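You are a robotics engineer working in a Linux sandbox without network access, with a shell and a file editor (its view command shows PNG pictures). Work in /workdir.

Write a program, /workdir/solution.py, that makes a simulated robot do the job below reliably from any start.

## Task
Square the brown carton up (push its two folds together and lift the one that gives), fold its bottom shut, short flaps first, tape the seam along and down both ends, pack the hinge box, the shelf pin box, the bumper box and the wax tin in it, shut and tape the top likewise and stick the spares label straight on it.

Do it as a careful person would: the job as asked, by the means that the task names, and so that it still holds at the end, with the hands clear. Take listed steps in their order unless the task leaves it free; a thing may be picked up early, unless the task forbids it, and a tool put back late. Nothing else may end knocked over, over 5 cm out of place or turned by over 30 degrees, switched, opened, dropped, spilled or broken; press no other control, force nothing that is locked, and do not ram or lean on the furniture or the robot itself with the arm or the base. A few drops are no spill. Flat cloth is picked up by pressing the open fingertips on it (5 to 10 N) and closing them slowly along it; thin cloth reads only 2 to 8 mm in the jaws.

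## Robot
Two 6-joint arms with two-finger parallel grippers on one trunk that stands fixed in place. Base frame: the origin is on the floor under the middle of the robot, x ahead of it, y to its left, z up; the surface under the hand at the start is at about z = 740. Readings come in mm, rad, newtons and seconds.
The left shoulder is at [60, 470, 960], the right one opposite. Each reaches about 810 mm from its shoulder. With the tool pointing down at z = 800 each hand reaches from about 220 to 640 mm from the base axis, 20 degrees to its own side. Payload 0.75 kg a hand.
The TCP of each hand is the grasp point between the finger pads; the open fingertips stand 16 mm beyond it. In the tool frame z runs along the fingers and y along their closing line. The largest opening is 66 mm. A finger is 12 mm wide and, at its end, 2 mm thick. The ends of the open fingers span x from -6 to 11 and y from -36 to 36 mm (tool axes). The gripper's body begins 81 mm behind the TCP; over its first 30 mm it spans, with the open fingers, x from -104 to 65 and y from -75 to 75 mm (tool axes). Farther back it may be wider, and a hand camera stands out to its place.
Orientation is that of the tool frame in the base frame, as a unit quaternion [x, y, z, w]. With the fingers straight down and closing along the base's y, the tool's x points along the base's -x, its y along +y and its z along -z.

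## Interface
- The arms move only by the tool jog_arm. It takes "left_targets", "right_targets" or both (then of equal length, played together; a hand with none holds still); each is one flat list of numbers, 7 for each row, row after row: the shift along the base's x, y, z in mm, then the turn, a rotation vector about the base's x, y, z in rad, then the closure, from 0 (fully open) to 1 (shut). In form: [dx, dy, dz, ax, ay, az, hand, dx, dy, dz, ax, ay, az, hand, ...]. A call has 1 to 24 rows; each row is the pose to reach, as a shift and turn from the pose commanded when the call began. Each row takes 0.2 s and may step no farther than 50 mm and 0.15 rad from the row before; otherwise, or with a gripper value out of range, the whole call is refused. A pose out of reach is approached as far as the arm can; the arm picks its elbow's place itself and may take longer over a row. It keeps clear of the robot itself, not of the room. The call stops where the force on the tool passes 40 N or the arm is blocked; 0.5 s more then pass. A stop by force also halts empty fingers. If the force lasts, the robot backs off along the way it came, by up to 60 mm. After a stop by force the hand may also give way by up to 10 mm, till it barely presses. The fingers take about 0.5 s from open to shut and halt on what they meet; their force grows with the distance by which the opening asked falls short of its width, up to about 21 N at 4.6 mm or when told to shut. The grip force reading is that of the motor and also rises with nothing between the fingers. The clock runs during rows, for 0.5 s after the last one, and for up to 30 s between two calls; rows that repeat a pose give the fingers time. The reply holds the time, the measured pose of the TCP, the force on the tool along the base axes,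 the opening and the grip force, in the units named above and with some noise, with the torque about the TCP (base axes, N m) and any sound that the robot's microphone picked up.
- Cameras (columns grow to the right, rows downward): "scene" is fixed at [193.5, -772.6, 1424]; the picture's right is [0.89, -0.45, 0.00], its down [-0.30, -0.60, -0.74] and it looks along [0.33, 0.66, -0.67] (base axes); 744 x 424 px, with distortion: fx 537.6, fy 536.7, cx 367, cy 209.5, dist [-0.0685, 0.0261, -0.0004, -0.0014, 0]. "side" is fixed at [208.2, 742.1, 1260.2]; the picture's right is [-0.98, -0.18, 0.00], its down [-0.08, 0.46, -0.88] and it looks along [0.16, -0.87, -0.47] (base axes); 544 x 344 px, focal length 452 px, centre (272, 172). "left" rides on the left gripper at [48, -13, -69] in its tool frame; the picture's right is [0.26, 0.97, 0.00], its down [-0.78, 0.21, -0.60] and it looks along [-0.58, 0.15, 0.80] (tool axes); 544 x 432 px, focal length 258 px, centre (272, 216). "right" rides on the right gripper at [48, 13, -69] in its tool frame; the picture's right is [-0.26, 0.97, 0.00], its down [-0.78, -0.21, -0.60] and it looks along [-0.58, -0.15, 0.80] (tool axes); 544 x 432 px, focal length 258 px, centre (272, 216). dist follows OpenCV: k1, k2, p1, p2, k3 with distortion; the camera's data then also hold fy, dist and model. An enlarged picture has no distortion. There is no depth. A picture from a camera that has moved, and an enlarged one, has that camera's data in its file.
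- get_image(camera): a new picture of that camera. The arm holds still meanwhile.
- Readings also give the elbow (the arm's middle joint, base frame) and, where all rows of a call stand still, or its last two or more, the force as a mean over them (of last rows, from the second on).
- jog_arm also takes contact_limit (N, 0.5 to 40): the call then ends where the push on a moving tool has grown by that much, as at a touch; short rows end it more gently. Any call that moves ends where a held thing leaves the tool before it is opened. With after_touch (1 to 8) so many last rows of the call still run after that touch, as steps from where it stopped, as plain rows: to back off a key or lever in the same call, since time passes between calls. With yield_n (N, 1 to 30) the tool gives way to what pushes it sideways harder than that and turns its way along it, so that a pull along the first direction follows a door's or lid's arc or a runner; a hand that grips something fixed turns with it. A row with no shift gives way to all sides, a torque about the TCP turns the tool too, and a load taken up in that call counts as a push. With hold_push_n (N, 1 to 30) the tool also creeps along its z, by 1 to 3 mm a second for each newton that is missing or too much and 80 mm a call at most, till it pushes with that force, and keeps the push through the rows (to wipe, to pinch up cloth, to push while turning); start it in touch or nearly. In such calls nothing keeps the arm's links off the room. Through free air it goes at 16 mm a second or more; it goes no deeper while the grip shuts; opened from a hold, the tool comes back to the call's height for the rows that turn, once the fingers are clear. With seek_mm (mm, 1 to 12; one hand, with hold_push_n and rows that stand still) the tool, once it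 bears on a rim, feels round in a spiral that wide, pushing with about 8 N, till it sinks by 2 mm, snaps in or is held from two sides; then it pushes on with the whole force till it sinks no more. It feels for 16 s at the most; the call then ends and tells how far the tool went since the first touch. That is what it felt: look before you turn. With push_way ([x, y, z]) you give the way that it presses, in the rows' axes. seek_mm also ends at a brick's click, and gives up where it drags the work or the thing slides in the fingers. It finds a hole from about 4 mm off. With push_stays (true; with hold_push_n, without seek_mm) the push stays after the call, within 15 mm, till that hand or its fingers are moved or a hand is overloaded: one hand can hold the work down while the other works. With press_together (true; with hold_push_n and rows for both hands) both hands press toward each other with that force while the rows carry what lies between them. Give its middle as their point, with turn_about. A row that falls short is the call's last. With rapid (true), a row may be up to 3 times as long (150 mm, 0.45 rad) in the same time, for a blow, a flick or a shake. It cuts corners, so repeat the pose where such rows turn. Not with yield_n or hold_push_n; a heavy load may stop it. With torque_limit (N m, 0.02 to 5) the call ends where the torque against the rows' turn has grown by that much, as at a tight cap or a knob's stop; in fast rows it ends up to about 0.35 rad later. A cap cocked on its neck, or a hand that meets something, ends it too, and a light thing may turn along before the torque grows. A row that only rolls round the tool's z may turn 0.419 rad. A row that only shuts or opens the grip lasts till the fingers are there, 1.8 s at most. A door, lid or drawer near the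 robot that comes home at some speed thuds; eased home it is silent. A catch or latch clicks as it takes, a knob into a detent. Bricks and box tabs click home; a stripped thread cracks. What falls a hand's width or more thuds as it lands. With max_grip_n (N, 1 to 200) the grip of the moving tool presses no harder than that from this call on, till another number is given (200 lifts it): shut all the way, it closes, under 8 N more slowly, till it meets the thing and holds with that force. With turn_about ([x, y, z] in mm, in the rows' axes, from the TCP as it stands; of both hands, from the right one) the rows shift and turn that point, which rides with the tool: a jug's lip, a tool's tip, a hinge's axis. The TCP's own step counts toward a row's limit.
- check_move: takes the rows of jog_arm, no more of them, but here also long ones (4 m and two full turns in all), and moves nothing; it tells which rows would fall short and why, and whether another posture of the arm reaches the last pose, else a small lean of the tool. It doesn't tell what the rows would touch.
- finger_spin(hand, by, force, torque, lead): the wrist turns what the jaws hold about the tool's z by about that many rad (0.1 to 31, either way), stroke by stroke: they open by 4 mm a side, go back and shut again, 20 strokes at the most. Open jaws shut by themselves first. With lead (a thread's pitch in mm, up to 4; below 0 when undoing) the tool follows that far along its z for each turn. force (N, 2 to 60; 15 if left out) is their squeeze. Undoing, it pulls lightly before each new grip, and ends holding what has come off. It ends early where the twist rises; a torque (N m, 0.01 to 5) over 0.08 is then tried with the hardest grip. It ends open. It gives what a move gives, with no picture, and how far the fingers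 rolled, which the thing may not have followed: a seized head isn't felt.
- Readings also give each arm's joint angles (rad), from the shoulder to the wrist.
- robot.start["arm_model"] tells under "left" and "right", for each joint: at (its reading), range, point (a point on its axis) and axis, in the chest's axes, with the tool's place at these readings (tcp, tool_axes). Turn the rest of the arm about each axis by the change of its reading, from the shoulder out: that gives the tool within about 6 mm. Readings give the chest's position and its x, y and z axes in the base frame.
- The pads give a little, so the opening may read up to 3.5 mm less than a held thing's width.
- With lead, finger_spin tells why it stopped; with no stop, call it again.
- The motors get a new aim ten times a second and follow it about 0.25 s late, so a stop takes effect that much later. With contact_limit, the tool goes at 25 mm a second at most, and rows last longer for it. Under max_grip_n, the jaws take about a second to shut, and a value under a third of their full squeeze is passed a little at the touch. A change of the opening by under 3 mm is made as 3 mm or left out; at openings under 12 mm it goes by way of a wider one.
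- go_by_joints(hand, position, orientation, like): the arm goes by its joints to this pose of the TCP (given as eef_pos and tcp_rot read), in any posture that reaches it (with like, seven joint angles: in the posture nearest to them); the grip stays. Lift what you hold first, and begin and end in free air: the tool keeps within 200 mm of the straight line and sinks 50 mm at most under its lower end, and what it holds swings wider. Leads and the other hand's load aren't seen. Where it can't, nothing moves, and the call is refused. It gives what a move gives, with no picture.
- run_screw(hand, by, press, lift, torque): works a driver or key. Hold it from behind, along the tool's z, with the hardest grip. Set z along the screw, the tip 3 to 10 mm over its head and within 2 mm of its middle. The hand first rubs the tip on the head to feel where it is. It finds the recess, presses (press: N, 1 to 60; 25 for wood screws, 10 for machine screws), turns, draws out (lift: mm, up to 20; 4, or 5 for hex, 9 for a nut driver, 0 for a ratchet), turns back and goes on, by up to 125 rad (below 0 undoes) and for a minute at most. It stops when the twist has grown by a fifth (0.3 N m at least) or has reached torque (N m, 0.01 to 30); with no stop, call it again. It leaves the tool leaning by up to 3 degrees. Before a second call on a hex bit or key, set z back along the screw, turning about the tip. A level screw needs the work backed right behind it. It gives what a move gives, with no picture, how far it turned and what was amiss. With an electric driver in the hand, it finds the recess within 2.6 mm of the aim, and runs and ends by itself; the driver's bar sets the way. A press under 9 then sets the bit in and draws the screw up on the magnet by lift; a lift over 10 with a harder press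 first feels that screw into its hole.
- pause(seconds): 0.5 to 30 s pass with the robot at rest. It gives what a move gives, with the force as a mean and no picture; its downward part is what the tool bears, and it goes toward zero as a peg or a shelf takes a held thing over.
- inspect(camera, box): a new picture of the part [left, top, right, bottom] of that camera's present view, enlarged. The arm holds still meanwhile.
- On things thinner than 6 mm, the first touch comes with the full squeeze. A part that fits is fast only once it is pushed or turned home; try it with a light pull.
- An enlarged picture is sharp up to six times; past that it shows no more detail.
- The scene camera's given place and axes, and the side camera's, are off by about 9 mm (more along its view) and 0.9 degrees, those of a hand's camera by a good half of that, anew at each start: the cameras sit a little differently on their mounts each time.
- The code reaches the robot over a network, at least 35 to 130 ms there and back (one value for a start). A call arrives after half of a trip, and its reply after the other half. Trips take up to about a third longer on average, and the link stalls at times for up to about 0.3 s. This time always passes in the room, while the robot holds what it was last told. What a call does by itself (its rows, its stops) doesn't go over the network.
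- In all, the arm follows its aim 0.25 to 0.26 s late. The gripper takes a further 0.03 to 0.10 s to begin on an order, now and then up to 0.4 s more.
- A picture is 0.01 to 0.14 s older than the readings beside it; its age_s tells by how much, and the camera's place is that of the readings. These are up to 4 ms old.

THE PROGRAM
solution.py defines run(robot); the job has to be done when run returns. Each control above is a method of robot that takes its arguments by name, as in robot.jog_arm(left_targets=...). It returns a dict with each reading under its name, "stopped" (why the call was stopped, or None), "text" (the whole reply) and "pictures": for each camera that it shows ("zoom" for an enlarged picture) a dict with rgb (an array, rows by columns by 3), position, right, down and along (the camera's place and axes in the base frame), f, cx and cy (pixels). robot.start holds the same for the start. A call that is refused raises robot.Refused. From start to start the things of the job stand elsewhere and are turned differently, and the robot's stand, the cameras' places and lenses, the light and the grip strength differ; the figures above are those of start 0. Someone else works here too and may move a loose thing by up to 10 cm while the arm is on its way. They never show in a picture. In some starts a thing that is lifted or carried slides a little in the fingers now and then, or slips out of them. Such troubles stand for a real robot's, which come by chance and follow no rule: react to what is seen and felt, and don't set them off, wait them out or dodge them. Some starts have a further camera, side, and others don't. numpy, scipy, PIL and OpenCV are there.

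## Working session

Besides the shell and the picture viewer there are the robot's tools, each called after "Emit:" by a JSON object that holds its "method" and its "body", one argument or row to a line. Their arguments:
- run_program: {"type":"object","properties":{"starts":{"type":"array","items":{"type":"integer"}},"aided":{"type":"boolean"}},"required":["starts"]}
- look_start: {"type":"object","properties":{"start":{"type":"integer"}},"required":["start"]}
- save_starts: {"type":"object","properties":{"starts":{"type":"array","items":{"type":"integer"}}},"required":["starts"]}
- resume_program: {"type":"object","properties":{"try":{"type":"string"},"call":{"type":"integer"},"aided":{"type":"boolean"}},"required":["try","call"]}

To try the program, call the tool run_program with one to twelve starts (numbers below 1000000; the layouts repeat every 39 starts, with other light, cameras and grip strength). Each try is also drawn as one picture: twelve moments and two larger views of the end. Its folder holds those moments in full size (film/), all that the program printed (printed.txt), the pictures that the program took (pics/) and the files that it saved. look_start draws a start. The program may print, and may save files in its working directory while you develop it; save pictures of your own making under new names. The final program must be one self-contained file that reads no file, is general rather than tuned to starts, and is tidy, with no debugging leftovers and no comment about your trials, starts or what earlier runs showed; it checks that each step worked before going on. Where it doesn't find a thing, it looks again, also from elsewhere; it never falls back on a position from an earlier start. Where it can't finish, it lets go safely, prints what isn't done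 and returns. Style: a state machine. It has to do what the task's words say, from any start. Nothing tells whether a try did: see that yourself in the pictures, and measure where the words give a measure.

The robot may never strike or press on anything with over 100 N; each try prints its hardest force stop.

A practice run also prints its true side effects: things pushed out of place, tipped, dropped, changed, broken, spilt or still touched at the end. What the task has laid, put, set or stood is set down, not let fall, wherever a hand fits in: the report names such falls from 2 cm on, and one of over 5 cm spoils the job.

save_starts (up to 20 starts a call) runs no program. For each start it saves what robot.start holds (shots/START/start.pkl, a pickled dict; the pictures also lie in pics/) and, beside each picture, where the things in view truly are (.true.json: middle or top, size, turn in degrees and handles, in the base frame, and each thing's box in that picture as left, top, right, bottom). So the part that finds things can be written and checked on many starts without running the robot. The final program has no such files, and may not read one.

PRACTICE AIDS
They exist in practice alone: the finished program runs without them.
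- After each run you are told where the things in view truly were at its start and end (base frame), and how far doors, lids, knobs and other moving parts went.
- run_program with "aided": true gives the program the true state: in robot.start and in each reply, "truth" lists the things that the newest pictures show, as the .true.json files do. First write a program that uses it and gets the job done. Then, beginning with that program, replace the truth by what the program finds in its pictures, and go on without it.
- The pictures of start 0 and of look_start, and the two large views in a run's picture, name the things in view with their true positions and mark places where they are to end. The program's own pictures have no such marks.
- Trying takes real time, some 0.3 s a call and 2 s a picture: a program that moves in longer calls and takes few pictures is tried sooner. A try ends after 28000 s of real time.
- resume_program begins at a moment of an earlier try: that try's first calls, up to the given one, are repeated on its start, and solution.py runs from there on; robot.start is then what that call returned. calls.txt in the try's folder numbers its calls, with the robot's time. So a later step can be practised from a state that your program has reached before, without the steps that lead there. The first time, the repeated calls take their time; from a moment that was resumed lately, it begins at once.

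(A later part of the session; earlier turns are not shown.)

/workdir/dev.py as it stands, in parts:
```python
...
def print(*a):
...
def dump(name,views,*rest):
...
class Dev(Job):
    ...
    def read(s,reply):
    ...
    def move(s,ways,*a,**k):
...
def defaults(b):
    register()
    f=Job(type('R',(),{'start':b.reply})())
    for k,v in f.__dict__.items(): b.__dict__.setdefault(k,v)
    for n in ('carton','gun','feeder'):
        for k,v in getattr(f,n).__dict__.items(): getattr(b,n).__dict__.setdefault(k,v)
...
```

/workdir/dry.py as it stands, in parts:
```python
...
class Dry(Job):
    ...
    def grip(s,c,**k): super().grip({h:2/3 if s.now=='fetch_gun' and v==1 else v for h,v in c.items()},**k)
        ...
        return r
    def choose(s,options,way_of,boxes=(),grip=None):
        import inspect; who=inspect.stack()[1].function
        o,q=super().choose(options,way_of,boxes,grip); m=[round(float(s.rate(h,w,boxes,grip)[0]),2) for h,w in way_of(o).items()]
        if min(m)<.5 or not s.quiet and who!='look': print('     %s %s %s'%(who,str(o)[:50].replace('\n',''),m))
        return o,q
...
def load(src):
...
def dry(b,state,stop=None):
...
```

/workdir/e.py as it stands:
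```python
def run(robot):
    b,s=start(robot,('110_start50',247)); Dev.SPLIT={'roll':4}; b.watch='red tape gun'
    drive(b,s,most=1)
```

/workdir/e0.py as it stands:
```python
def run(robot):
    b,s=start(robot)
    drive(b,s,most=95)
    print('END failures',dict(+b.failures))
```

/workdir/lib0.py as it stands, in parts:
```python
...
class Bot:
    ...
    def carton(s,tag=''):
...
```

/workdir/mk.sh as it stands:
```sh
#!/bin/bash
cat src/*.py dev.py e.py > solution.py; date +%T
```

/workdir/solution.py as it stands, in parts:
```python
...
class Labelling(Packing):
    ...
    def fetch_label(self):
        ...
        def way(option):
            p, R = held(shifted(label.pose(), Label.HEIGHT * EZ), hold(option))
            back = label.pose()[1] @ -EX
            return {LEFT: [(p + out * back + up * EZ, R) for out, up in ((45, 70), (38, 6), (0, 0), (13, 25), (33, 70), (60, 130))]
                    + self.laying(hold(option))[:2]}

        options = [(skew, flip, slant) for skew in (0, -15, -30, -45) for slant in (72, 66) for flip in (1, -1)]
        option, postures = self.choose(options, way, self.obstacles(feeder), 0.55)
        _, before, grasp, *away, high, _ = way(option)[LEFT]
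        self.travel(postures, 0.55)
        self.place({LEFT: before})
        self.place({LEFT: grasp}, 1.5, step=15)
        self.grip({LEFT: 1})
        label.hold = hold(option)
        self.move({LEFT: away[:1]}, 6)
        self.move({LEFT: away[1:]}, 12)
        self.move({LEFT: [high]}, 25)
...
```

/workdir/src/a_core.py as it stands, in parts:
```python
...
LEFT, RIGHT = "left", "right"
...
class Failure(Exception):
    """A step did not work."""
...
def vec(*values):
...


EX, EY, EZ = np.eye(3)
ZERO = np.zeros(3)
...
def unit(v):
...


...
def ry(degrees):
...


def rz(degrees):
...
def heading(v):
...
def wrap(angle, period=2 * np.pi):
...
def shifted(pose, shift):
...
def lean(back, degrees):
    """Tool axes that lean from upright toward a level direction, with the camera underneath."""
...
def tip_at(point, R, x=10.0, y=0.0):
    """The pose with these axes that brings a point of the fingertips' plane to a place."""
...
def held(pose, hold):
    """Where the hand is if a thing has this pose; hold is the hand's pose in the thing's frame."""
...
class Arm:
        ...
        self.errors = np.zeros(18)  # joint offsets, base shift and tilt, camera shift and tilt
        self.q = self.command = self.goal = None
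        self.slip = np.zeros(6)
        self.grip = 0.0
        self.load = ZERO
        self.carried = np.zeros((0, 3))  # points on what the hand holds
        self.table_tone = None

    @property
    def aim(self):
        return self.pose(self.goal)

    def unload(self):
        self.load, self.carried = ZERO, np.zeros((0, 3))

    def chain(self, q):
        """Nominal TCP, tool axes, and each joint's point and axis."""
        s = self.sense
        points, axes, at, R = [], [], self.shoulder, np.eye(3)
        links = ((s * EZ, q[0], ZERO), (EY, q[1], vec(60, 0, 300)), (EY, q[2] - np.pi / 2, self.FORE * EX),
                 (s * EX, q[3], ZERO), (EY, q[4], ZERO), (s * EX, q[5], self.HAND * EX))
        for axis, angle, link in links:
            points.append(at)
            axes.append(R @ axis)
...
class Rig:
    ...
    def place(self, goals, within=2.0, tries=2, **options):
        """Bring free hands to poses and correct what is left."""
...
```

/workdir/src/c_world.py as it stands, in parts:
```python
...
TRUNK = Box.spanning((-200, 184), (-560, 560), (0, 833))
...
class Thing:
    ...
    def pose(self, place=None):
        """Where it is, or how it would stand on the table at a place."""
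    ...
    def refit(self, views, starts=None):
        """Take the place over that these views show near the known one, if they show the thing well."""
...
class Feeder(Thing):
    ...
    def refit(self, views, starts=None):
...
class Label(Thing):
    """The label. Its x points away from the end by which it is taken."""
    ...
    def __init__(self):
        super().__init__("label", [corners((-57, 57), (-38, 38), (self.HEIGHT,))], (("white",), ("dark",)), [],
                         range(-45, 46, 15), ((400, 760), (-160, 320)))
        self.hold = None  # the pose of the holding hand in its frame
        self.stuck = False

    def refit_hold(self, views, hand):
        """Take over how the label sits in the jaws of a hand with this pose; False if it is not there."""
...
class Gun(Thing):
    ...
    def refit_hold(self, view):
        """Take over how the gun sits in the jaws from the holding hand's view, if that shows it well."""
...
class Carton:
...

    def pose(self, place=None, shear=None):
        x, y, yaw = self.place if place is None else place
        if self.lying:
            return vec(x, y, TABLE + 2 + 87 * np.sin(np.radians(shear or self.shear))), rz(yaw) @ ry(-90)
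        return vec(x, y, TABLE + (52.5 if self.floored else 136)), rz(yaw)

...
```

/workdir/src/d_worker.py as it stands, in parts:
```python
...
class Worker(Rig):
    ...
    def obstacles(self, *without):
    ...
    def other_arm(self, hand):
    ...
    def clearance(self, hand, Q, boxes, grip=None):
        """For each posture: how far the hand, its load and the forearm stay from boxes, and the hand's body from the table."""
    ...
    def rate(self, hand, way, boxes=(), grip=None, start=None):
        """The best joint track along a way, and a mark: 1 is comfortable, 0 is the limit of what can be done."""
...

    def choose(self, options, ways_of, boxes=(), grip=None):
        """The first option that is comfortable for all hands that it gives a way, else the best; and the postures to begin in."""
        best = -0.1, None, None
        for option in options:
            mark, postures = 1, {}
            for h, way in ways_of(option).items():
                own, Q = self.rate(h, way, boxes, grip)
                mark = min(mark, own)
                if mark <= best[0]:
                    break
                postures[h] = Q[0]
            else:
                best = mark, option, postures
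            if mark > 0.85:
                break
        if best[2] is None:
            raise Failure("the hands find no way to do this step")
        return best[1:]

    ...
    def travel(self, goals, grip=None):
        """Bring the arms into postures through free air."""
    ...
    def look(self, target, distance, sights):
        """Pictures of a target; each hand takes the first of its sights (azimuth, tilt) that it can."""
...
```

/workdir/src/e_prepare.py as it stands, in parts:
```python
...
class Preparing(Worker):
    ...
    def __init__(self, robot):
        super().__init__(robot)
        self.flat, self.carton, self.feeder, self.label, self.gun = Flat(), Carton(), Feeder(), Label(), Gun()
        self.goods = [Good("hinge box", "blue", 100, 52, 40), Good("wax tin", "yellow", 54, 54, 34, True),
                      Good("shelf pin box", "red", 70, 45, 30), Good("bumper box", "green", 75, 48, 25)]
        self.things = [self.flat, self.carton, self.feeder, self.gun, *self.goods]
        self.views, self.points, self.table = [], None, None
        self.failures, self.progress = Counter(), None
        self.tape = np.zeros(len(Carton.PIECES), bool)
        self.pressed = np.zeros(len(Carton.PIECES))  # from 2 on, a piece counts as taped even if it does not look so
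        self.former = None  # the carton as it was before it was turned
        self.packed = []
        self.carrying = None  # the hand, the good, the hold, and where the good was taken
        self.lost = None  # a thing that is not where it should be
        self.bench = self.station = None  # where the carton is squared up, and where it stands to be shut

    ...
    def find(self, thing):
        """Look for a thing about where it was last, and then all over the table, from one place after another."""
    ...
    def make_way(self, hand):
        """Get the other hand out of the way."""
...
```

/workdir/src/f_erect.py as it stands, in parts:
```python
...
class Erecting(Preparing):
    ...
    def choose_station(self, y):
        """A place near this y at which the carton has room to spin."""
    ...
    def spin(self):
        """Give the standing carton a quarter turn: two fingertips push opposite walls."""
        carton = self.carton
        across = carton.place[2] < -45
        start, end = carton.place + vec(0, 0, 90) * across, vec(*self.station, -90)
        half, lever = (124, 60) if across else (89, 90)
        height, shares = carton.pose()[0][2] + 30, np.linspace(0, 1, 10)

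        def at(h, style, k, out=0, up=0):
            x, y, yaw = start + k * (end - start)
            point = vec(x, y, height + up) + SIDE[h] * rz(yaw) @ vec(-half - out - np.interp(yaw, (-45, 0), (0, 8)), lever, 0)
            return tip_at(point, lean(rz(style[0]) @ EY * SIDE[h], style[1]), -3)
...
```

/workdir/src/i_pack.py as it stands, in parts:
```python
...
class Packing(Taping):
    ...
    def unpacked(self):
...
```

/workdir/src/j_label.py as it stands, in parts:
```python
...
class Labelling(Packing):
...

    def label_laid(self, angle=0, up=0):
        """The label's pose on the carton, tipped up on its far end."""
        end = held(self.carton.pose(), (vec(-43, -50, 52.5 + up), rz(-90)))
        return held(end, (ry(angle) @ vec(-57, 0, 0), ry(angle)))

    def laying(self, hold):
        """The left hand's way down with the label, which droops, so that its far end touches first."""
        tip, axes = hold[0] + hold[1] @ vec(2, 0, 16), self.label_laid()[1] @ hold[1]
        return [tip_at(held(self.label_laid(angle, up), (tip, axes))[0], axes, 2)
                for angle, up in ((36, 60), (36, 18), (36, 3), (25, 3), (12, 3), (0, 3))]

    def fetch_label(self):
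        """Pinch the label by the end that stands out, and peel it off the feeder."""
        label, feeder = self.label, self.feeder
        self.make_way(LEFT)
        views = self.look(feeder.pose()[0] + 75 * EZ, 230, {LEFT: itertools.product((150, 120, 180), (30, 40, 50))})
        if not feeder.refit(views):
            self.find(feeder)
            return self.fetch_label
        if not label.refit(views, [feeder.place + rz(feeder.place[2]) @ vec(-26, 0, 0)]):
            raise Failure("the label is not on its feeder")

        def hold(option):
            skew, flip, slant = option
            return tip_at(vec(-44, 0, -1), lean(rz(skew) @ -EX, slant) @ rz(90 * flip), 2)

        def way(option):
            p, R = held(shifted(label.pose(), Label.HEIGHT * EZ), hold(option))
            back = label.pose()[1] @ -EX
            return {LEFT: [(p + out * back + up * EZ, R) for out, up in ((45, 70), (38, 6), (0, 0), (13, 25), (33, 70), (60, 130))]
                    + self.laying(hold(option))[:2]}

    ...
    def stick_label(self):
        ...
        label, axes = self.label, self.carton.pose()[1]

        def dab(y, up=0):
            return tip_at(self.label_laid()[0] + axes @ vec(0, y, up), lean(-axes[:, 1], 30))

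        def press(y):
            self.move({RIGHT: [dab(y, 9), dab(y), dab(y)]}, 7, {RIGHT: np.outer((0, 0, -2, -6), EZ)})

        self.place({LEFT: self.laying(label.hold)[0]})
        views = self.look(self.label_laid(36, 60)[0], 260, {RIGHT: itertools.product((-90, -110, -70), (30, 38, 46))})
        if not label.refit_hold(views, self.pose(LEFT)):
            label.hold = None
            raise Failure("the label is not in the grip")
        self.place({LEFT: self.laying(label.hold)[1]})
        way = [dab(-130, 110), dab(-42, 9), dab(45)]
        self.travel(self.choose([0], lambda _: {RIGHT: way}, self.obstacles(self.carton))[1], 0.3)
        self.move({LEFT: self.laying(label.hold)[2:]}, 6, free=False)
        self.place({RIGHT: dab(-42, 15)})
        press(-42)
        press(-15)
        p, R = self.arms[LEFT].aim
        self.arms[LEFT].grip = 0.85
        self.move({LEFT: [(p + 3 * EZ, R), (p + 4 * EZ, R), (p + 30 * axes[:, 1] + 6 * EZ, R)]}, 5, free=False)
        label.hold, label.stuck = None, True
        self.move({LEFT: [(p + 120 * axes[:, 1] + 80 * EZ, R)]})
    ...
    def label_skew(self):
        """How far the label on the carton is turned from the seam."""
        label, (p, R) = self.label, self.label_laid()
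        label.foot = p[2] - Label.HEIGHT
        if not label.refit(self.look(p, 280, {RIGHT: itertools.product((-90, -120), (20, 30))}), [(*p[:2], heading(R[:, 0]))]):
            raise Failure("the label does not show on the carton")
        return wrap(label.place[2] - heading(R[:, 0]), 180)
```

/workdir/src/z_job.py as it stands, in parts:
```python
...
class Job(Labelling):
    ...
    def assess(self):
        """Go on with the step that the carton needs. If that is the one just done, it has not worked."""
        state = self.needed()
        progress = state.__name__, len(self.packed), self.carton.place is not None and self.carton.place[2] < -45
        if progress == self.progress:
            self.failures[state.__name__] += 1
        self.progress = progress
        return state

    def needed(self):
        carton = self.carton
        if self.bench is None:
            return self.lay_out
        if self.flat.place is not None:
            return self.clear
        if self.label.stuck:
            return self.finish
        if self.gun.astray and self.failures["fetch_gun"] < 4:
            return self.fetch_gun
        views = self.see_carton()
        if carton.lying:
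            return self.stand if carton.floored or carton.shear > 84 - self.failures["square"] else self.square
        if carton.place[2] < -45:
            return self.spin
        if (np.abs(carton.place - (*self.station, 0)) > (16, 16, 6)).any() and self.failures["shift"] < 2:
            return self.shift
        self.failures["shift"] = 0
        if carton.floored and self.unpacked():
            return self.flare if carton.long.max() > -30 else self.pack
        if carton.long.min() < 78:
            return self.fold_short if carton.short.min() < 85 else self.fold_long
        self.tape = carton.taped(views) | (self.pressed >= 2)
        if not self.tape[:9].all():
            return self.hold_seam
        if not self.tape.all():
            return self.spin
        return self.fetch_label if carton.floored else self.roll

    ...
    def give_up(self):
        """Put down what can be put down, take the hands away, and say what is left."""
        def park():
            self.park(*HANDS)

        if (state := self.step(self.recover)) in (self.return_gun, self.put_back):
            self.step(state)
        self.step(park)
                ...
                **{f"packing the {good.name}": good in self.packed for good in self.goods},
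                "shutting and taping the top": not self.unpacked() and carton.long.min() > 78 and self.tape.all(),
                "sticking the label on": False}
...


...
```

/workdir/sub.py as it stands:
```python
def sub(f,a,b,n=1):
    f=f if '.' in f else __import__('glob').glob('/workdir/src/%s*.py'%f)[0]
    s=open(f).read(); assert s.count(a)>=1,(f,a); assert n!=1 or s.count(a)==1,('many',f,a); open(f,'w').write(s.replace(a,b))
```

```bash
cd /workdir && python3 - <<'E'
from sub import sub
sub('j_','''    def label_laid(self, angle=0, up=0):
        """The label's pose on the carton, tipped up on its far end."""
        end = held(self.carton.pose(), (vec(-43, -50, 52.5 + up), rz(-90)))
        return held(end, (ry(angle) @ vec(-57, 0, 0), ry(angle)))

    def laying(self, hold):
        """The left hand's way down with the label, which droops, so that its far end touches first."""
        tip, axes = hold[0] + hold[1] @ vec(2, 0, 16), self.label_laid()[1] @ hold[1]
        return [tip_at(held(self.label_laid(angle, up), (tip, axes))[0], axes, 2)
                for angle, up in ((36, 60), (36, 18), (36, 3), (25, 3), (12, 3), (0, 3))]
''','''    SPOTS = (-50, -30, -10)  # where along the seam the label's far end may lie

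    def label_laid(self, spot, angle=0, up=0):
        """The label's pose on the carton, tipped up on its far end."""
        end = held(self.carton.pose(), (vec(-43, spot, 52.5 + up), rz(-90)))
        return held(end, (ry(angle) @ vec(-57, 0, 0), ry(angle)))

    def laying(self, hold, spot):
        """The left hand's way down with the label, which droops, so that its far end touches first."""
        tip, axes = hold[0] + hold[1] @ vec(2, 0, 16), self.label_laid(spot)[1] @ hold[1]
        return [tip_at(held(self.label_laid(spot, angle, up), (tip, axes))[0], axes, 2)
                for angle, up in ((36, 60), (36, 18), (36, 3), (25, 3), (12, 3), (0, 3))]

    def hover(self):
        """Hold the label over the first spot that the hand reaches well; returns the rest of the way down."""
        ways = {spot: self.laying(self.label.hold, spot) for spot in self.SPOTS}
        self.label.spot = max(ways, key=lambda spot: min(self.rate(LEFT, ways[spot], start=self.arms[LEFT].q)[0], 0.8))
        self.place({LEFT: ways[self.label.spot][0]})
        return ways[self.label.spot][1:]
''')
sub('j_','''        if not label.refit(views, [feeder.place + rz(feeder.place[2]) @ vec(-26, 0, 0)]):
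            raise''','''        expected = feeder.place + rz(feeder.place[2]) @ vec(-26, 0, 0)
        if not label.refit(views, [expected]) or np.abs(label.place - expected).max() > 15:
            raise''')
sub('j_',"+ self.laying(hold(option))[:2]}","+ self.laying(hold(option), self.SPOTS[-1])[:2]}")
sub('j_',"tip_at(self.label_laid()[0] + axes","tip_at(self.label_laid(label.spot)[0] + axes")
sub('j_','''        self.place({LEFT: self.laying(label.hold)[0]})
        views = self.look(self.label_laid(36, 60)[0], 260,''','''        self.hover()
        views = self.look(self.label_laid(label.spot, 36, 60)[0], 260,''')
sub('j_','''        self.place({LEFT: self.laying(label.hold)[1]})
''','''        above, *down = self.hover()
        self.place({LEFT: above})
''')
sub('j_',"self.move({LEFT: self.laying(label.hold)[2:]}, 6, free=False)","self.move({LEFT: down}, 6, free=False)")
sub('j_',"label, (p, R) = self.label, self.label_laid()","label, (p, R) = self.label, self.label_laid(self.label.spot)")
sub('c_',"        self.stuck = False\n","        self.spot, self.stuck = None, False\n")
sub('dev.py',"for n in ('carton','gun','feeder'):","for n in ('carton','gun','feeder','label'):")
sub('e0.py','most=95','most=150')
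E
cat > t5.py <<'E'
import sys; A=sys.argv[1:]; sys.argv=['x']; exec(open('/workdir/dry.py').read())
np.set_printoptions(precision=2)
for c in ('45/669',):
    b,s=load('110_start'+c); print(b.feeder.place); dry(b,s); print(b.label.spot)
    for yaw in (-35,-15,0,15,30,40):
      for xy in ((540,30),(660,170),(590,200),(660,30)):
        b,s=load('110_start'+c); b.feeder.place=vec(*xy,yaw); b.quiet=True; print(yaw,xy,end=' ')
        try: dry(b,s)
        except Failure as f: print('FAIL',f)
E
timeout 500 python3 t5.py | sed 's/The carton is packed.*/ok/' | cut -c1-150
```

```text
[616.69  60.5   32.25]
   fetch_label t=0Traceback (most recent call last):
  File "/workdir/t5.py", line 4, in <module>
    b,s=load('110_start'+c); print(b.feeder.place); dry(b,s); print(b.label.spot)
                                                    ~~~^^^^^
  File "<string>", line 78, in dry
  File "<string>", line 2147, in fetch_label
  File "<string>", line 46, in choose
  File "<string>", line 1045, in choose
solution.Failure: the hands find no way to do this step
```

```bash
cd /workdir && cat > t5.py <<'E'
import sys; A=sys.argv[1:]; sys.argv=['x']; exec(open('/workdir/dry.py').read())
np.set_printoptions(precision=2)
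b,s=load('110_start45/669'); arm=b.arms[LEFT]; label=b.label
label.place=b.feeder.place+rz(b.feeder.place[2])@vec(-26,0,0)
for skew in (-15,-30,-45,-60):
  for slant in (72,60):
    for flip in (1,-1):
        hold=tip_at(vec(-44, 0, -1), lean(rz(skew) @ -EX, slant) @ rz(90 * flip), 2)
        p, R = held(shifted(label.pose(), Label.HEIGHT * EZ), hold); back = label.pose()[1] @ -EX
        w=[(p + out * back + up * EZ, R) for out, up in ((45, 70), (38, 6), (0, 0), (13, 25), (33, 70), (60, 130))]
        m=[b.rate(LEFT,w[:3])[0],b.rate(LEFT,w)[0],b.rate(LEFT,w,b.obstacles(b.feeder),.55)[0],b.rate(LEFT,b.laying(hold,-10))[0],b.rate(LEFT,w+b.laying(hold,-10)[:2])[0]]
        print(skew,slant,flip,np.array(m))
E
python3 t5.py; python3 - <<'E'
import glob,json
R=[]
for f in sorted(glob.glob('/workdir/shots/*/pics/*scene*.true.json')+glob.glob('/workdir/shots/*/*scene*.true.json')):
    d=json.load(open(f)); d=d if isinstance(d,list) else d.get('things',d)
    for t in d:
        if t['name']=='spares label': R.append((f.split('/')[3],[round(x) for x in t.get('centre',t.get('middle',[0,0]))[:2]],round(t.get('yaw',t.get('turn',0)))))
print(R)
E
```

```text
-15 72 1 [-0.86 -0.86 -0.86  0.96 -0.9 ]
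-15 72 -1 [-0.64 -0.64 -0.64  0.98 -0.65]
-15 60 1 [-0.36 -1.62 -1.62  0.95 -1.62]
-15 60 -1 [-0.17 -0.75 -0.75  0.98 -0.75]
-30 72 1 [ 0.87  0.87 -0.19  0.95  0.84]
-30 72 -1 [ 0.93  0.93 -0.2   0.98  0.93]
-30 60 1 [ 0.97  0.97 -0.15  0.94 -0.33]
-30 60 -1 [ 0.94  0.94 -0.19  0.98  0.06]
-45 72 1 [ 0.96  0.96 -0.19  0.94  0.94]
-45 72 -1 [ 0.95  0.95 -0.2   0.97  0.95]
-45 60 1 [ 0.97  0.97  0.27  0.93 -0.59]
-45 60 -1 [ 0.95  0.95 -0.17  0.97 -0.41]
-60 72 1 [ 0.95  0.95 -0.15 -9.   -9.  ]
-60 72 -1 [ 0.96  0.96  0.96 -9.   -9.  ]
-60 60 1 [ 0.96  0.96  0.31 -9.   -9.  ]
-60 60 -1 [ 0.96  0.96  0.96 -9.   -9.  ]
[('0', [605, 142], -90), ('1', [505, 42], -90), ('10', [597, 65], -87), ('11', [599, 153], -52), ('12', [605, 142], -90), ('13', [586, 192], -96), ('14', [513, 92], -59), ('15', [547, 185], -80), ('16', [538, 109], -100), ('17', [609, 106], -63), ('18', [555, 92], -90), ('19', [582, 128], -107), ('2', [640, 169], -120), ('20', [597, 144], -91), ('21', [602, 47], -77), ('22', [597, 184], -77), ('23', [555, 142], -90), ('24', [605, 142], -90), ('25', [597, 183], -82), ('26', [605, 142], -90), ('27', [523, 95], -95), ('28', [597, 155], -102), ('29', [605, 92], -90), ('3', [538, 77], -98), ('30', [558, -11], -77), ('31', [575, 12], -107), ('32', [592, 88], -74), ('33', [619, -53], -78), ('34', [605, 192], -90), ('35', [611, 70], -92), ('36', [612, 136], -63), ('37', [594, 147], -82), ('38', [594, 141], -93), ('39', [605, 142], -90), ('4', [642, 91], -99), ('5', [589, 20], -72), ('6', [596, 48], -61), ('7', [638, 155], -91), ('8', [614, 63], -92), ('9', [579, 198], -79)]
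```

```bash
cd /workdir && ls pics v | head -60 | tr '\n' ' '; ls runs/001* runs/002* 2>/dev/null | head -30 | tr '\n' ' '; ls runs/*/pics/*zoom* 2>/dev/null | head
```

```text
pics:  v: a.png b.png ba.pkl d0_fs.pkl d1.txt d2.txt l1.png l2.png m.png m0.pkl m1.pkl m17.pkl m31.pkl m7.pkl m9.pkl post.pkl seq.txt sfm.pkl sv0.pkl sv1.pkl sv17.pkl sv31.pkl sv7.pkl sv9.pkl t0.png t1.png t2.png t3.png t4.png t5.png x0.pkl x1.pkl x17.pkl x31.pkl x7.pkl x9.pkl runs/004_start0/pics/001_zoom.json
runs/004_start0/pics/001_zoom.png
runs/004_start0/pics/002_zoom.json
runs/004_start0/pics/002_zoom.png
runs/004_start0/pics/003_zoom.json
runs/004_start0/pics/003_zoom.png
runs/004_start0/pics/004_zoom.json
runs/004_start0/pics/004_zoom.png
runs/004_start0/pics/005_zoom.json
runs/004_start0/pics/005_zoom.png
```

View /workdir/runs/004_start0/pics/001_zoom.png

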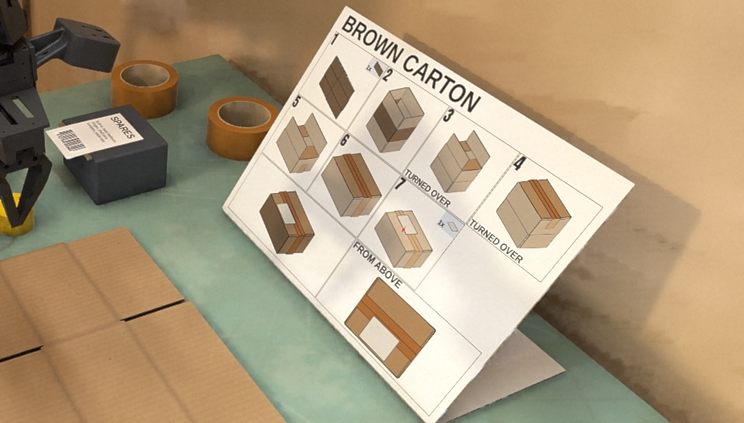

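```bash
cd /workdir && cat > t5.py <<'E'
import sys; A=sys.argv[1:]; sys.argv=['x']; exec(open('/workdir/dry.py').read())
import json
np.set_printoptions(precision=2)
b,s=load('110_start45/669'); arm=b.arms[LEFT]; label=b.label
L={}
for f in glob.glob('/workdir/shots/*/pics/*scene*.true.json')+glob.glob('/workdir/shots/*/*scene*.true.json'):
    d=json.load(open(f)); d=d if isinstance(d,list) else d.get('things',d)
    for t in d:
        if t['name']=='spares label': L[int(f.split('/')[3])]=vec(*t['centre'][:2],t['yaw']+90)
pickle.dump(L,open('v/labels.pkl','wb'))
seen=set()
for k in sorted(L):
  if tuple(L[k]) in seen or k%2!=int(A[0]): continue
  seen.add(tuple(L[k])); out=[]
  for x in (350,385):
    b.carton.place=vec(x,-155,0); label.place=L[k]; b.feeder.place=L[k]+rz(L[k][2])@vec(26,0,0)
    best=(-9,); pick=(-9,)
    for skew,slant,flip in itertools.product((0,-15,-30,-45,-60,-75),(72,62),(1,-1)):
        hold=tip_at(vec(-44, 0, -1), lean(rz(skew) @ -EX, slant) @ rz(90 * flip), 2)
        p, R = held(shifted(label.pose(), Label.HEIGHT * EZ), hold); back = label.pose()[1] @ -EX
        w=[(p + out * back + up * EZ, R) for out, up in ((45, 70), (38, 6), (0, 0), (13, 25), (33, 70), (60, 130))]
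        m=b.rate(LEFT,w,b.obstacles(b.feeder),.55)[0]
        if m>pick[0]+.1: pick=round(m,2),skew,slant
        m=min(m,b.rate(LEFT,w+b.laying(hold,-10))[0]) if m>best[0] else m
        if m>best[0]+.1: best=round(m,2),skew,slant
        if m>.8: break
    out.append('%s pick %s'%(' '.join(map(str,best)),' '.join(map(str,pick))))
  print(k,L[k].round(),' | '.join(out))
E
(python3 t5.py 0 > v/d1.txt &) ; python3 t5.py 1 > v/d2.txt; sleep 5; cat v/d1.txt v/d2.txt | sort -n
```

```text
0 [605. 142.   0.] 0.94 0 72 pick 0.96 0 72 | 0.94 0 72 pick 0.96 0 72
1 [505.  42.   0.] 0.94 0 72 pick 0.95 0 72 | 0.94 0 72 pick 0.95 0 72
2 [640. 169. -30.] 0.95 0 72 pick 0.95 0 72 | 0.95 0 72 pick 0.95 0 72
3 [538.  77.  -8.] 0.94 0 72 pick 0.95 0 72 | 0.94 0 72 pick 0.95 0 72
4 [642.  91.  -9.] 0.95 0 72 pick 0.95 0 72 | 0.95 0 72 pick 0.95 0 72
5 [589.  20.  18.] 0.71 -45 72 pick 0.91 -60 72 | 0.13 -45 72 pick 0.91 -60 72
6 [596.  48.  29.] 0.29 -45 72 pick 0.96 -60 72 | 0.12 -45 72 pick 0.96 -60 72
7 [638. 155.  -1.] 0.94 0 72 pick 0.95 0 72 | 0.94 0 72 pick 0.95 0 72
8 [614.  63.  -2.] 0.95 0 72 pick 0.95 0 72 | 0.95 0 72 pick 0.95 0 72
9 [579. 198.  11.] 0.94 0 72 pick 0.96 0 72 | 0.94 0 72 pick 0.96 0 72
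10 [597.  65.   3.] 0.95 0 72 pick 0.95 0 72 | 0.95 0 72 pick 0.95 0 72
11 [599. 153.  38.] 0.94 -15 72 pick 0.95 -15 72 | 0.94 -15 72 pick 0.95 -15 72
13 [586. 192.  -6.] 0.95 0 72 pick 0.95 0 72 | 0.95 0 72 pick 0.95 0 72
14 [513.  92.  31.] 0.94 -30 72 pick 0.95 -30 72 | 0.94 -30 72 pick 0.95 -30 72
15 [547. 185.  10.] 0.94 0 72 pick 0.96 0 72 | 0.94 0 72 pick 0.96 0 72
16 [538. 109. -10.] 0.94 0 72 pick 0.95 0 72 | 0.94 0 72 pick 0.95 0 72
17 [609. 106.  27.] 0.94 -15 72 pick 0.95 -15 72 | 0.94 -15 72 pick 0.95 -15 72
18 [555.  92.   0.] 0.94 0 72 pick 0.95 0 72 | 0.94 0 72 pick 0.95 0 72
19 [582. 128. -17.] 0.95 0 72 pick 0.95 0 72 | 0.95 0 72 pick 0.95 0 72
20 [597. 144.  -1.] 0.94 0 72 pick 0.95 0 72 | 0.94 0 72 pick 0.95 0 72
21 [602.  47.  13.] 0.95 -30 72 pick 0.95 -30 72 | 0.95 -30 72 pick 0.95 -30 72
22 [597. 184.  13.] 0.94 0 72 pick 0.96 0 72 | 0.94 0 72 pick 0.96 0 72
23 [555. 142.   0.] 0.94 0 72 pick 0.96 0 72 | 0.94 0 72 pick 0.96 0 72
25 [597. 183.   8.] 0.94 0 72 pick 0.96 0 72 | 0.94 0 72 pick 0.96 0 72
27 [523.  95.  -5.] 0.94 0 72 pick 0.95 0 72 | 0.94 0 72 pick 0.95 0 72
28 [597. 155. -12.] 0.95 0 72 pick 0.95 0 72 | 0.95 0 72 pick 0.95 0 72
29 [605.  92.   0.] 0.95 0 72 pick 0.95 0 72 | 0.95 0 72 pick 0.95 0 72
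30 [558. -11.  13.] -0.09 -45 62 pick 0.96 -60 72 | -0.12 -15 62 pick 0.17 -75 72
31 [575.  12. -17.] 0.95 0 72 pick 0.95 0 72 | 0.95 0 72 pick 0.95 0 72
32 [592.  88.  16.] 0.95 -15 72 pick 0.95 -15 72 | 0.95 -15 72 pick 0.95 -15 72
33 [619. -53.  12.] -0.21 -30 72 pick 0.9 -75 62 | -0.22 -30 72 pick 0.6 -75 62
34 [605. 192.   0.] 0.94 0 72 pick 0.95 0 72 | 0.94 0 72 pick 0.95 0 72
35 [611.  70.  -2.] 0.95 0 72 pick 0.95 0 72 | 0.95 0 72 pick 0.95 0 72
36 [612. 136.  27.] 0.95 -15 72 pick 0.96 0 62 | 0.95 -15 72 pick 0.96 0 62
37 [594. 147.   8.] 0.94 0 72 pick 0.96 0 72 | 0.94 0 72 pick 0.96 0 72
38 [594. 141.  -3.] 0.94 0 72 pick 0.95 0 72 | 0.94 0 72 pick 0.95 0 72
39 [605. 142.   0.] 0.94 0 72 pick 0.96 0 72 | 0.94 0 72 pick 0.96 0 72
```

```bash
cd /workdir && cat > src/j_label.py <<'E'


# ------------------------------------------------------------------- labelling

class Labelling(Packing):
    """The states that stick the label on a long flap, with its long side along the seam."""

    SPOTS = (50, 30, 70, 10, 90)  # how far past the middle of the flap the label's far end may lie

    def label_laid(self, spot, angle=0, up=0):
        """The label's pose on the carton, tipped up on its far end."""
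        sense = 1 if self.carton.across else -1
        end = held(self.carton.pose(), (vec(-43, sense * spot, 52.5 + up), rz(90 * sense)))
        return held(end, (ry(angle) @ vec(-57, 0, 0), ry(angle)))

    def laying(self, hold, spot):
        """The left hand's way down with the label, which droops, so that its far end touches first."""
        tip, axes = hold[0] + hold[1] @ vec(2, 0, 16), self.label_laid(spot)[1] @ hold[1]
        return [tip_at(held(self.label_laid(spot, angle, up), (tip, axes))[0], axes, 2)
                for angle, up in ((36, 60), (36, 18), (36, 3), (25, 3), (12, 3), (0, 3))]

    def hover(self):
        """Hold the label over the first spot that the hand reaches well; returns the rest of the way down."""
        ways = {spot: self.laying(self.label.hold, spot) for spot in self.SPOTS}
        marks = {spot: self.rate(LEFT, way, [TRUNK], start=self.arms[LEFT].q)[0] for spot, way in ways.items()}
        self.label.spot = max(ways, key=lambda spot: min(marks[spot], 0.8))
        self.place({LEFT: ways[self.label.spot][0]})
        return ways[self.label.spot][1:]

    def fetch_label(self):
        """Pinch the label by the end that stands out, and peel it off the feeder. A carton that is in the way is turned first."""
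        label, feeder = self.label, self.feeder
        self.make_way(LEFT)
        views = self.look(feeder.pose()[0] + 75 * EZ, 230, {LEFT: itertools.product((150, 120, 180), (30, 40, 50))})
        if not feeder.refit(views):
            self.find(feeder)
            return self.fetch_label
        expected = feeder.place + rz(feeder.place[2]) @ vec(-26, 0, 0)
        if not label.refit(views, [expected]) or np.abs(label.place - expected).max() > 15:
            raise Failure("the label is not on its feeder")

        def hold(option):
            skew, slant, flip, _ = option
            return tip_at(vec(-44, 0, -1), lean(rz(skew) @ -EX, slant) @ rz(90 * flip), 2)

        def way(option):
            p, R = held(shifted(label.pose(), Label.HEIGHT * EZ), hold(option))
            back, behind = label.pose()[1] @ -EX, -unit(R[:, 2] * (1, 1, 0))
            shifts = (45 * back + 70 * EZ, 38 * back + 6 * EZ, ZERO, 13 * back + 25 * EZ, 33 * back + 70 * EZ,
                      30 * back + 30 * behind + 130 * EZ)
            return {LEFT: [(p + shift, R) for shift in shifts] + self.laying(hold(option), option[3])}

        options = itertools.product(range(0, -76, -15), (72, 66), (1, -1), (90 if self.carton.across else 10,))
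        try:
            option, postures = self.choose(options, way, self.obstacles(feeder, self.carton), 0.55, -0.1 if self.carton.across else 0.5)
        except Failure:
            if self.carton.across:
                raise
            return self.spin
        _, before, grasp, *away, high = way(option)[LEFT][:7]
        self.travel(postures, 0.55)
        self.place({LEFT: before})
        self.place({LEFT: grasp}, 1.5, step=15)
        self.grip({LEFT: 1})
        label.hold = hold(option)
        self.move({LEFT: away[:1]}, 6)
        self.move({LEFT: away[1:]}, 12)
        self.move({LEFT: [high]}, 25)
        return self.stick_label

    def stick_label(self):
        """Lay the label down from its far end, let go of it, and dab it on."""
        label = self.label

        def dab(x, tilt, up=0):
            p, R = self.label_laid(label.spot)
            return tip_at(p + R @ vec(x, 0, up), lean(R[:, 0], tilt))

        def press(x):
            self.move({RIGHT: [dab(x, tilt, 9), dab(x, tilt), dab(x, tilt)]}, 7, {RIGHT: np.outer((0, 0, -2, -6), EZ)})

        self.hover()
        views = self.look(self.label_laid(label.spot, 36, 60)[0], 260, {RIGHT: itertools.product((-90, -110, -70), (30, 38, 46))})
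        if not label.refit_hold(views, self.pose(LEFT)):
            label.hold = None
            raise Failure("the label is not in the grip")
        above, *down = self.hover()
        self.place({LEFT: above})
        tilt, postures = self.choose((30, 20, 10, 0), lambda tilt: {RIGHT: [shifted(dab(42, tilt, 110), -88 * EY), dab(42, tilt, 9), dab(-48, tilt)]},
                                     self.obstacles(self.carton))
        self.travel(postures, 0.3)
        self.move({LEFT: down}, 6, free=False)
        self.place({RIGHT: dab(42, tilt, 15)})
        press(42)
        press(15)
        (p, R), back = self.arms[LEFT].aim, -self.label_laid(label.spot)[1][:, 0]
        self.arms[LEFT].grip = 0.85
        self.move({LEFT: [(p + 3 * EZ, R), (p + 4 * EZ, R), (p + 30 * back + 6 * EZ, R)]}, 5, free=False)
        label.hold, label.stuck = None, True
        self.move({LEFT: [(p + 30 * back + 90 * EY + 80 * EZ, R)]})
        for x in (-10, -30, -48):
            self.move({RIGHT: [shifted(self.arms[RIGHT].aim, 9 * EZ)]}, 9, free=False)
            press(x)
        self.move({RIGHT: [dab(-48, tilt, 30), shifted(dab(-48, tilt, 110), -140 * EY)]})
        return self.assess

    def label_skew(self):
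        """How far the label on the carton is turned from the seam."""
        label, (p, R) = self.label, self.label_laid(self.label.spot)
        label.foot = p[2] - Label.HEIGHT
        if not label.refit(self.look(p, 280, {RIGHT: itertools.product((-90, -120), (20, 30))}), [(*p[:2], heading(R[:, 0]))]):
            raise Failure("the label does not show on the carton")
        return wrap(label.place[2] - heading(R[:, 0]), 180)
E
python3 - <<'E'
from sub import sub
# the carton counts as an obstacle on the way to the label, not while the label is laid on it
sub('j_','''+ self.laying(hold(option), option[3])}''','''+ self.laying(hold(option), 90 if self.carton.across else 10)[:2]}''')
sub('j_',"skew, slant, flip, _ = option","skew, slant, flip = option")
sub('j_',"(72, 66), (1, -1), (90 if self.carton.across else 10,))","(72, 66), (1, -1))")
sub('j_',"self.obstacles(feeder, self.carton), 0.55,","self.obstacles(feeder), 0.55,")
sub('j_',"*away, high = way(option)[LEFT][:7]","*away, high, _ = way(option)[LEFT]")
sub('d_',"def choose(self, options, ways_of, boxes=(), grip=None):","def choose(self, options, ways_of, boxes=(), grip=None, least=-0.1):")
sub('d_',"best = -0.1, None, None","best = least, None, None")
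sub('c_','''    def pose(self, place=None, shear=None):
        x, y, yaw = self.place if place is None else place
        if self.lying:''','''    @property
    def across(self):
        """Whether it stands with its seam pointing at the robot."""
        return self.place is not None and self.place[2] < -45

    def pose(self, place=None, shear=None):
        x, y, yaw = self.place if place is None else place
        if self.lying:''')
sub('f_',"across = carton.place[2] < -45","across = carton.across")
sub('z_',"self.carton.place is not None and self.carton.place[2] < -45","self.carton.across")
sub('z_','''        if carton.lying:
            return self.stand''','''        if self.sealed:
            return self.fetch_label
        if carton.lying:
            return self.stand''')
sub('z_',"        if carton.place[2] < -45:\n","        if carton.across:\n")
sub('z_',"        return self.fetch_label if carton.floored else self.roll","        self.sealed = carton.floored\n        return self.fetch_label if self.sealed else self.roll")
sub('z_','''not self.unpacked() and carton.long.min() > 78 and self.tape.all(),''','self.sealed,')
sub('e_',"        self.packed = []\n","        self.packed, self.sealed = [], False\n")
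sub('dry.py',"def choose(s,options,way_of,boxes=(),grip=None):","def choose(s,options,way_of,boxes=(),grip=None,least=-.1):")
sub('dry.py',"super().choose(options,way_of,boxes,grip)","super().choose(options,way_of,boxes,grip,least)")
E
cat > t5.py <<'E'
import sys; A=sys.argv[1:]; sys.argv=['x']; exec(open('/workdir/dry.py').read())
L=pickle.load(open('v/labels.pkl','rb'))
old=Dry.follow
def follow(s,tracks,*a,**k):
    for h,Q in tracks.items():
        if s.now=='stick_label': s.gap=min(s.gap,s.clearance(h,Q,s.other_arm(h)).min())
    return old(s,tracks,*a,**k)
Dry.follow=follow
for k in map(int,A):
  for front in (189,273):
    b,s=load('110_start45/669'); b.table.front=front; b.feeder.place=L[k]+rz(L[k][2])@vec(26,0,0); b.station=b.choose_station(-155); b.carton.place=vec(*b.station,0); b.sealed=True; b.gap=99; b.quiet=True
    print('==',k,b.station,end=' ')
    try: dry(b,s); print('    across',b.carton.across,'spot',b.label.spot,'gap %.0f'%b.gap,'hold heading %.0f'%0)
    except Failure as f: print('FAIL',b.now,f)
E
(python3 t5.py 0 5 6 11 > v/d1.txt 2>&1 &) ; python3 t5.py 14 21 30 33 > v/d2.txt 2>&1; sleep 8; cat v/d1.txt v/d2.txt | sed 's/The carton is packed.*/ok/'
```

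```text
Traceback (most recent call last):
  File "/workdir/t5.py", line 12, in <module>
    print('==',k,b.station,end=' ')
    ~~~~~^^^^^^^^^^^^^^^^^^^^^^^^^^
TypeError: print() got an unexpected keyword argument 'end'
Traceback (most recent call last):
  File "/workdir/t5.py", line 12, in <module>
    print('==',k,b.station,end=' ')
    ~~~~~^^^^^^^^^^^^^^^^^^^^^^^^^^
TypeError: print() got an unexpected keyword argument 'end'
```

```bash
cd /workdir && sed -i "s/,end=' ')/)/" t5.py; (python3 t5.py 0 5 6 11 > v/d1.txt 2>&1 &) ; python3 t5.py 14 21 30 33 > v/d2.txt 2>&1; sleep 8; cat v/d1.txt v/d2.txt | grep -v "^The carton" | sed 's/hold heading.*//' | tr '\n' ' ' | sed 's/==/\n/g' | cut -c1-200
```

```text
 0 [ 350. -155.]     across False spot 50 gap 27  
 0 [ 383. -155.]     across False spot 50 gap 27  
 5 [ 350. -155.]     across False spot 10 gap 23  
 5 [ 383. -155.]     across True spot 50 gap 19  
 6 [ 350. -155.]     across True spot 90 gap 4  
 6 [ 383. -155.]     across True spot 50 gap 19  
 11 [ 350. -155.]     across False spot 50 gap 25  
 11 [ 383. -155.]     across False spot 50 gap 25  
 14 [ 350. -155.]     across False spot 50 gap 24  
 14 [ 383. -155.]     across False spot 30 gap 24  
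 21 [ 350. -155.]     across False spot 50 gap 24  
 21 [ 383. -155.]     across False spot 30 gap 24  
 30 [ 350. -155.]     across True spot 70 gap 17  
 30 [ 383. -155.]     across True spot 50 gap 17  
 33 [ 350. -155.]     across True spot 50 gap 13  
 33 [ 383. -155.]     across True spot 50 gap 13  
```

```bash
cd /workdir && cp e0.py e.py && ./mk.sh && python3 -c "import ast;ast.parse(open('solution.py').read())" && cp -r src bak/src_116
```

```text
16:22:44
```

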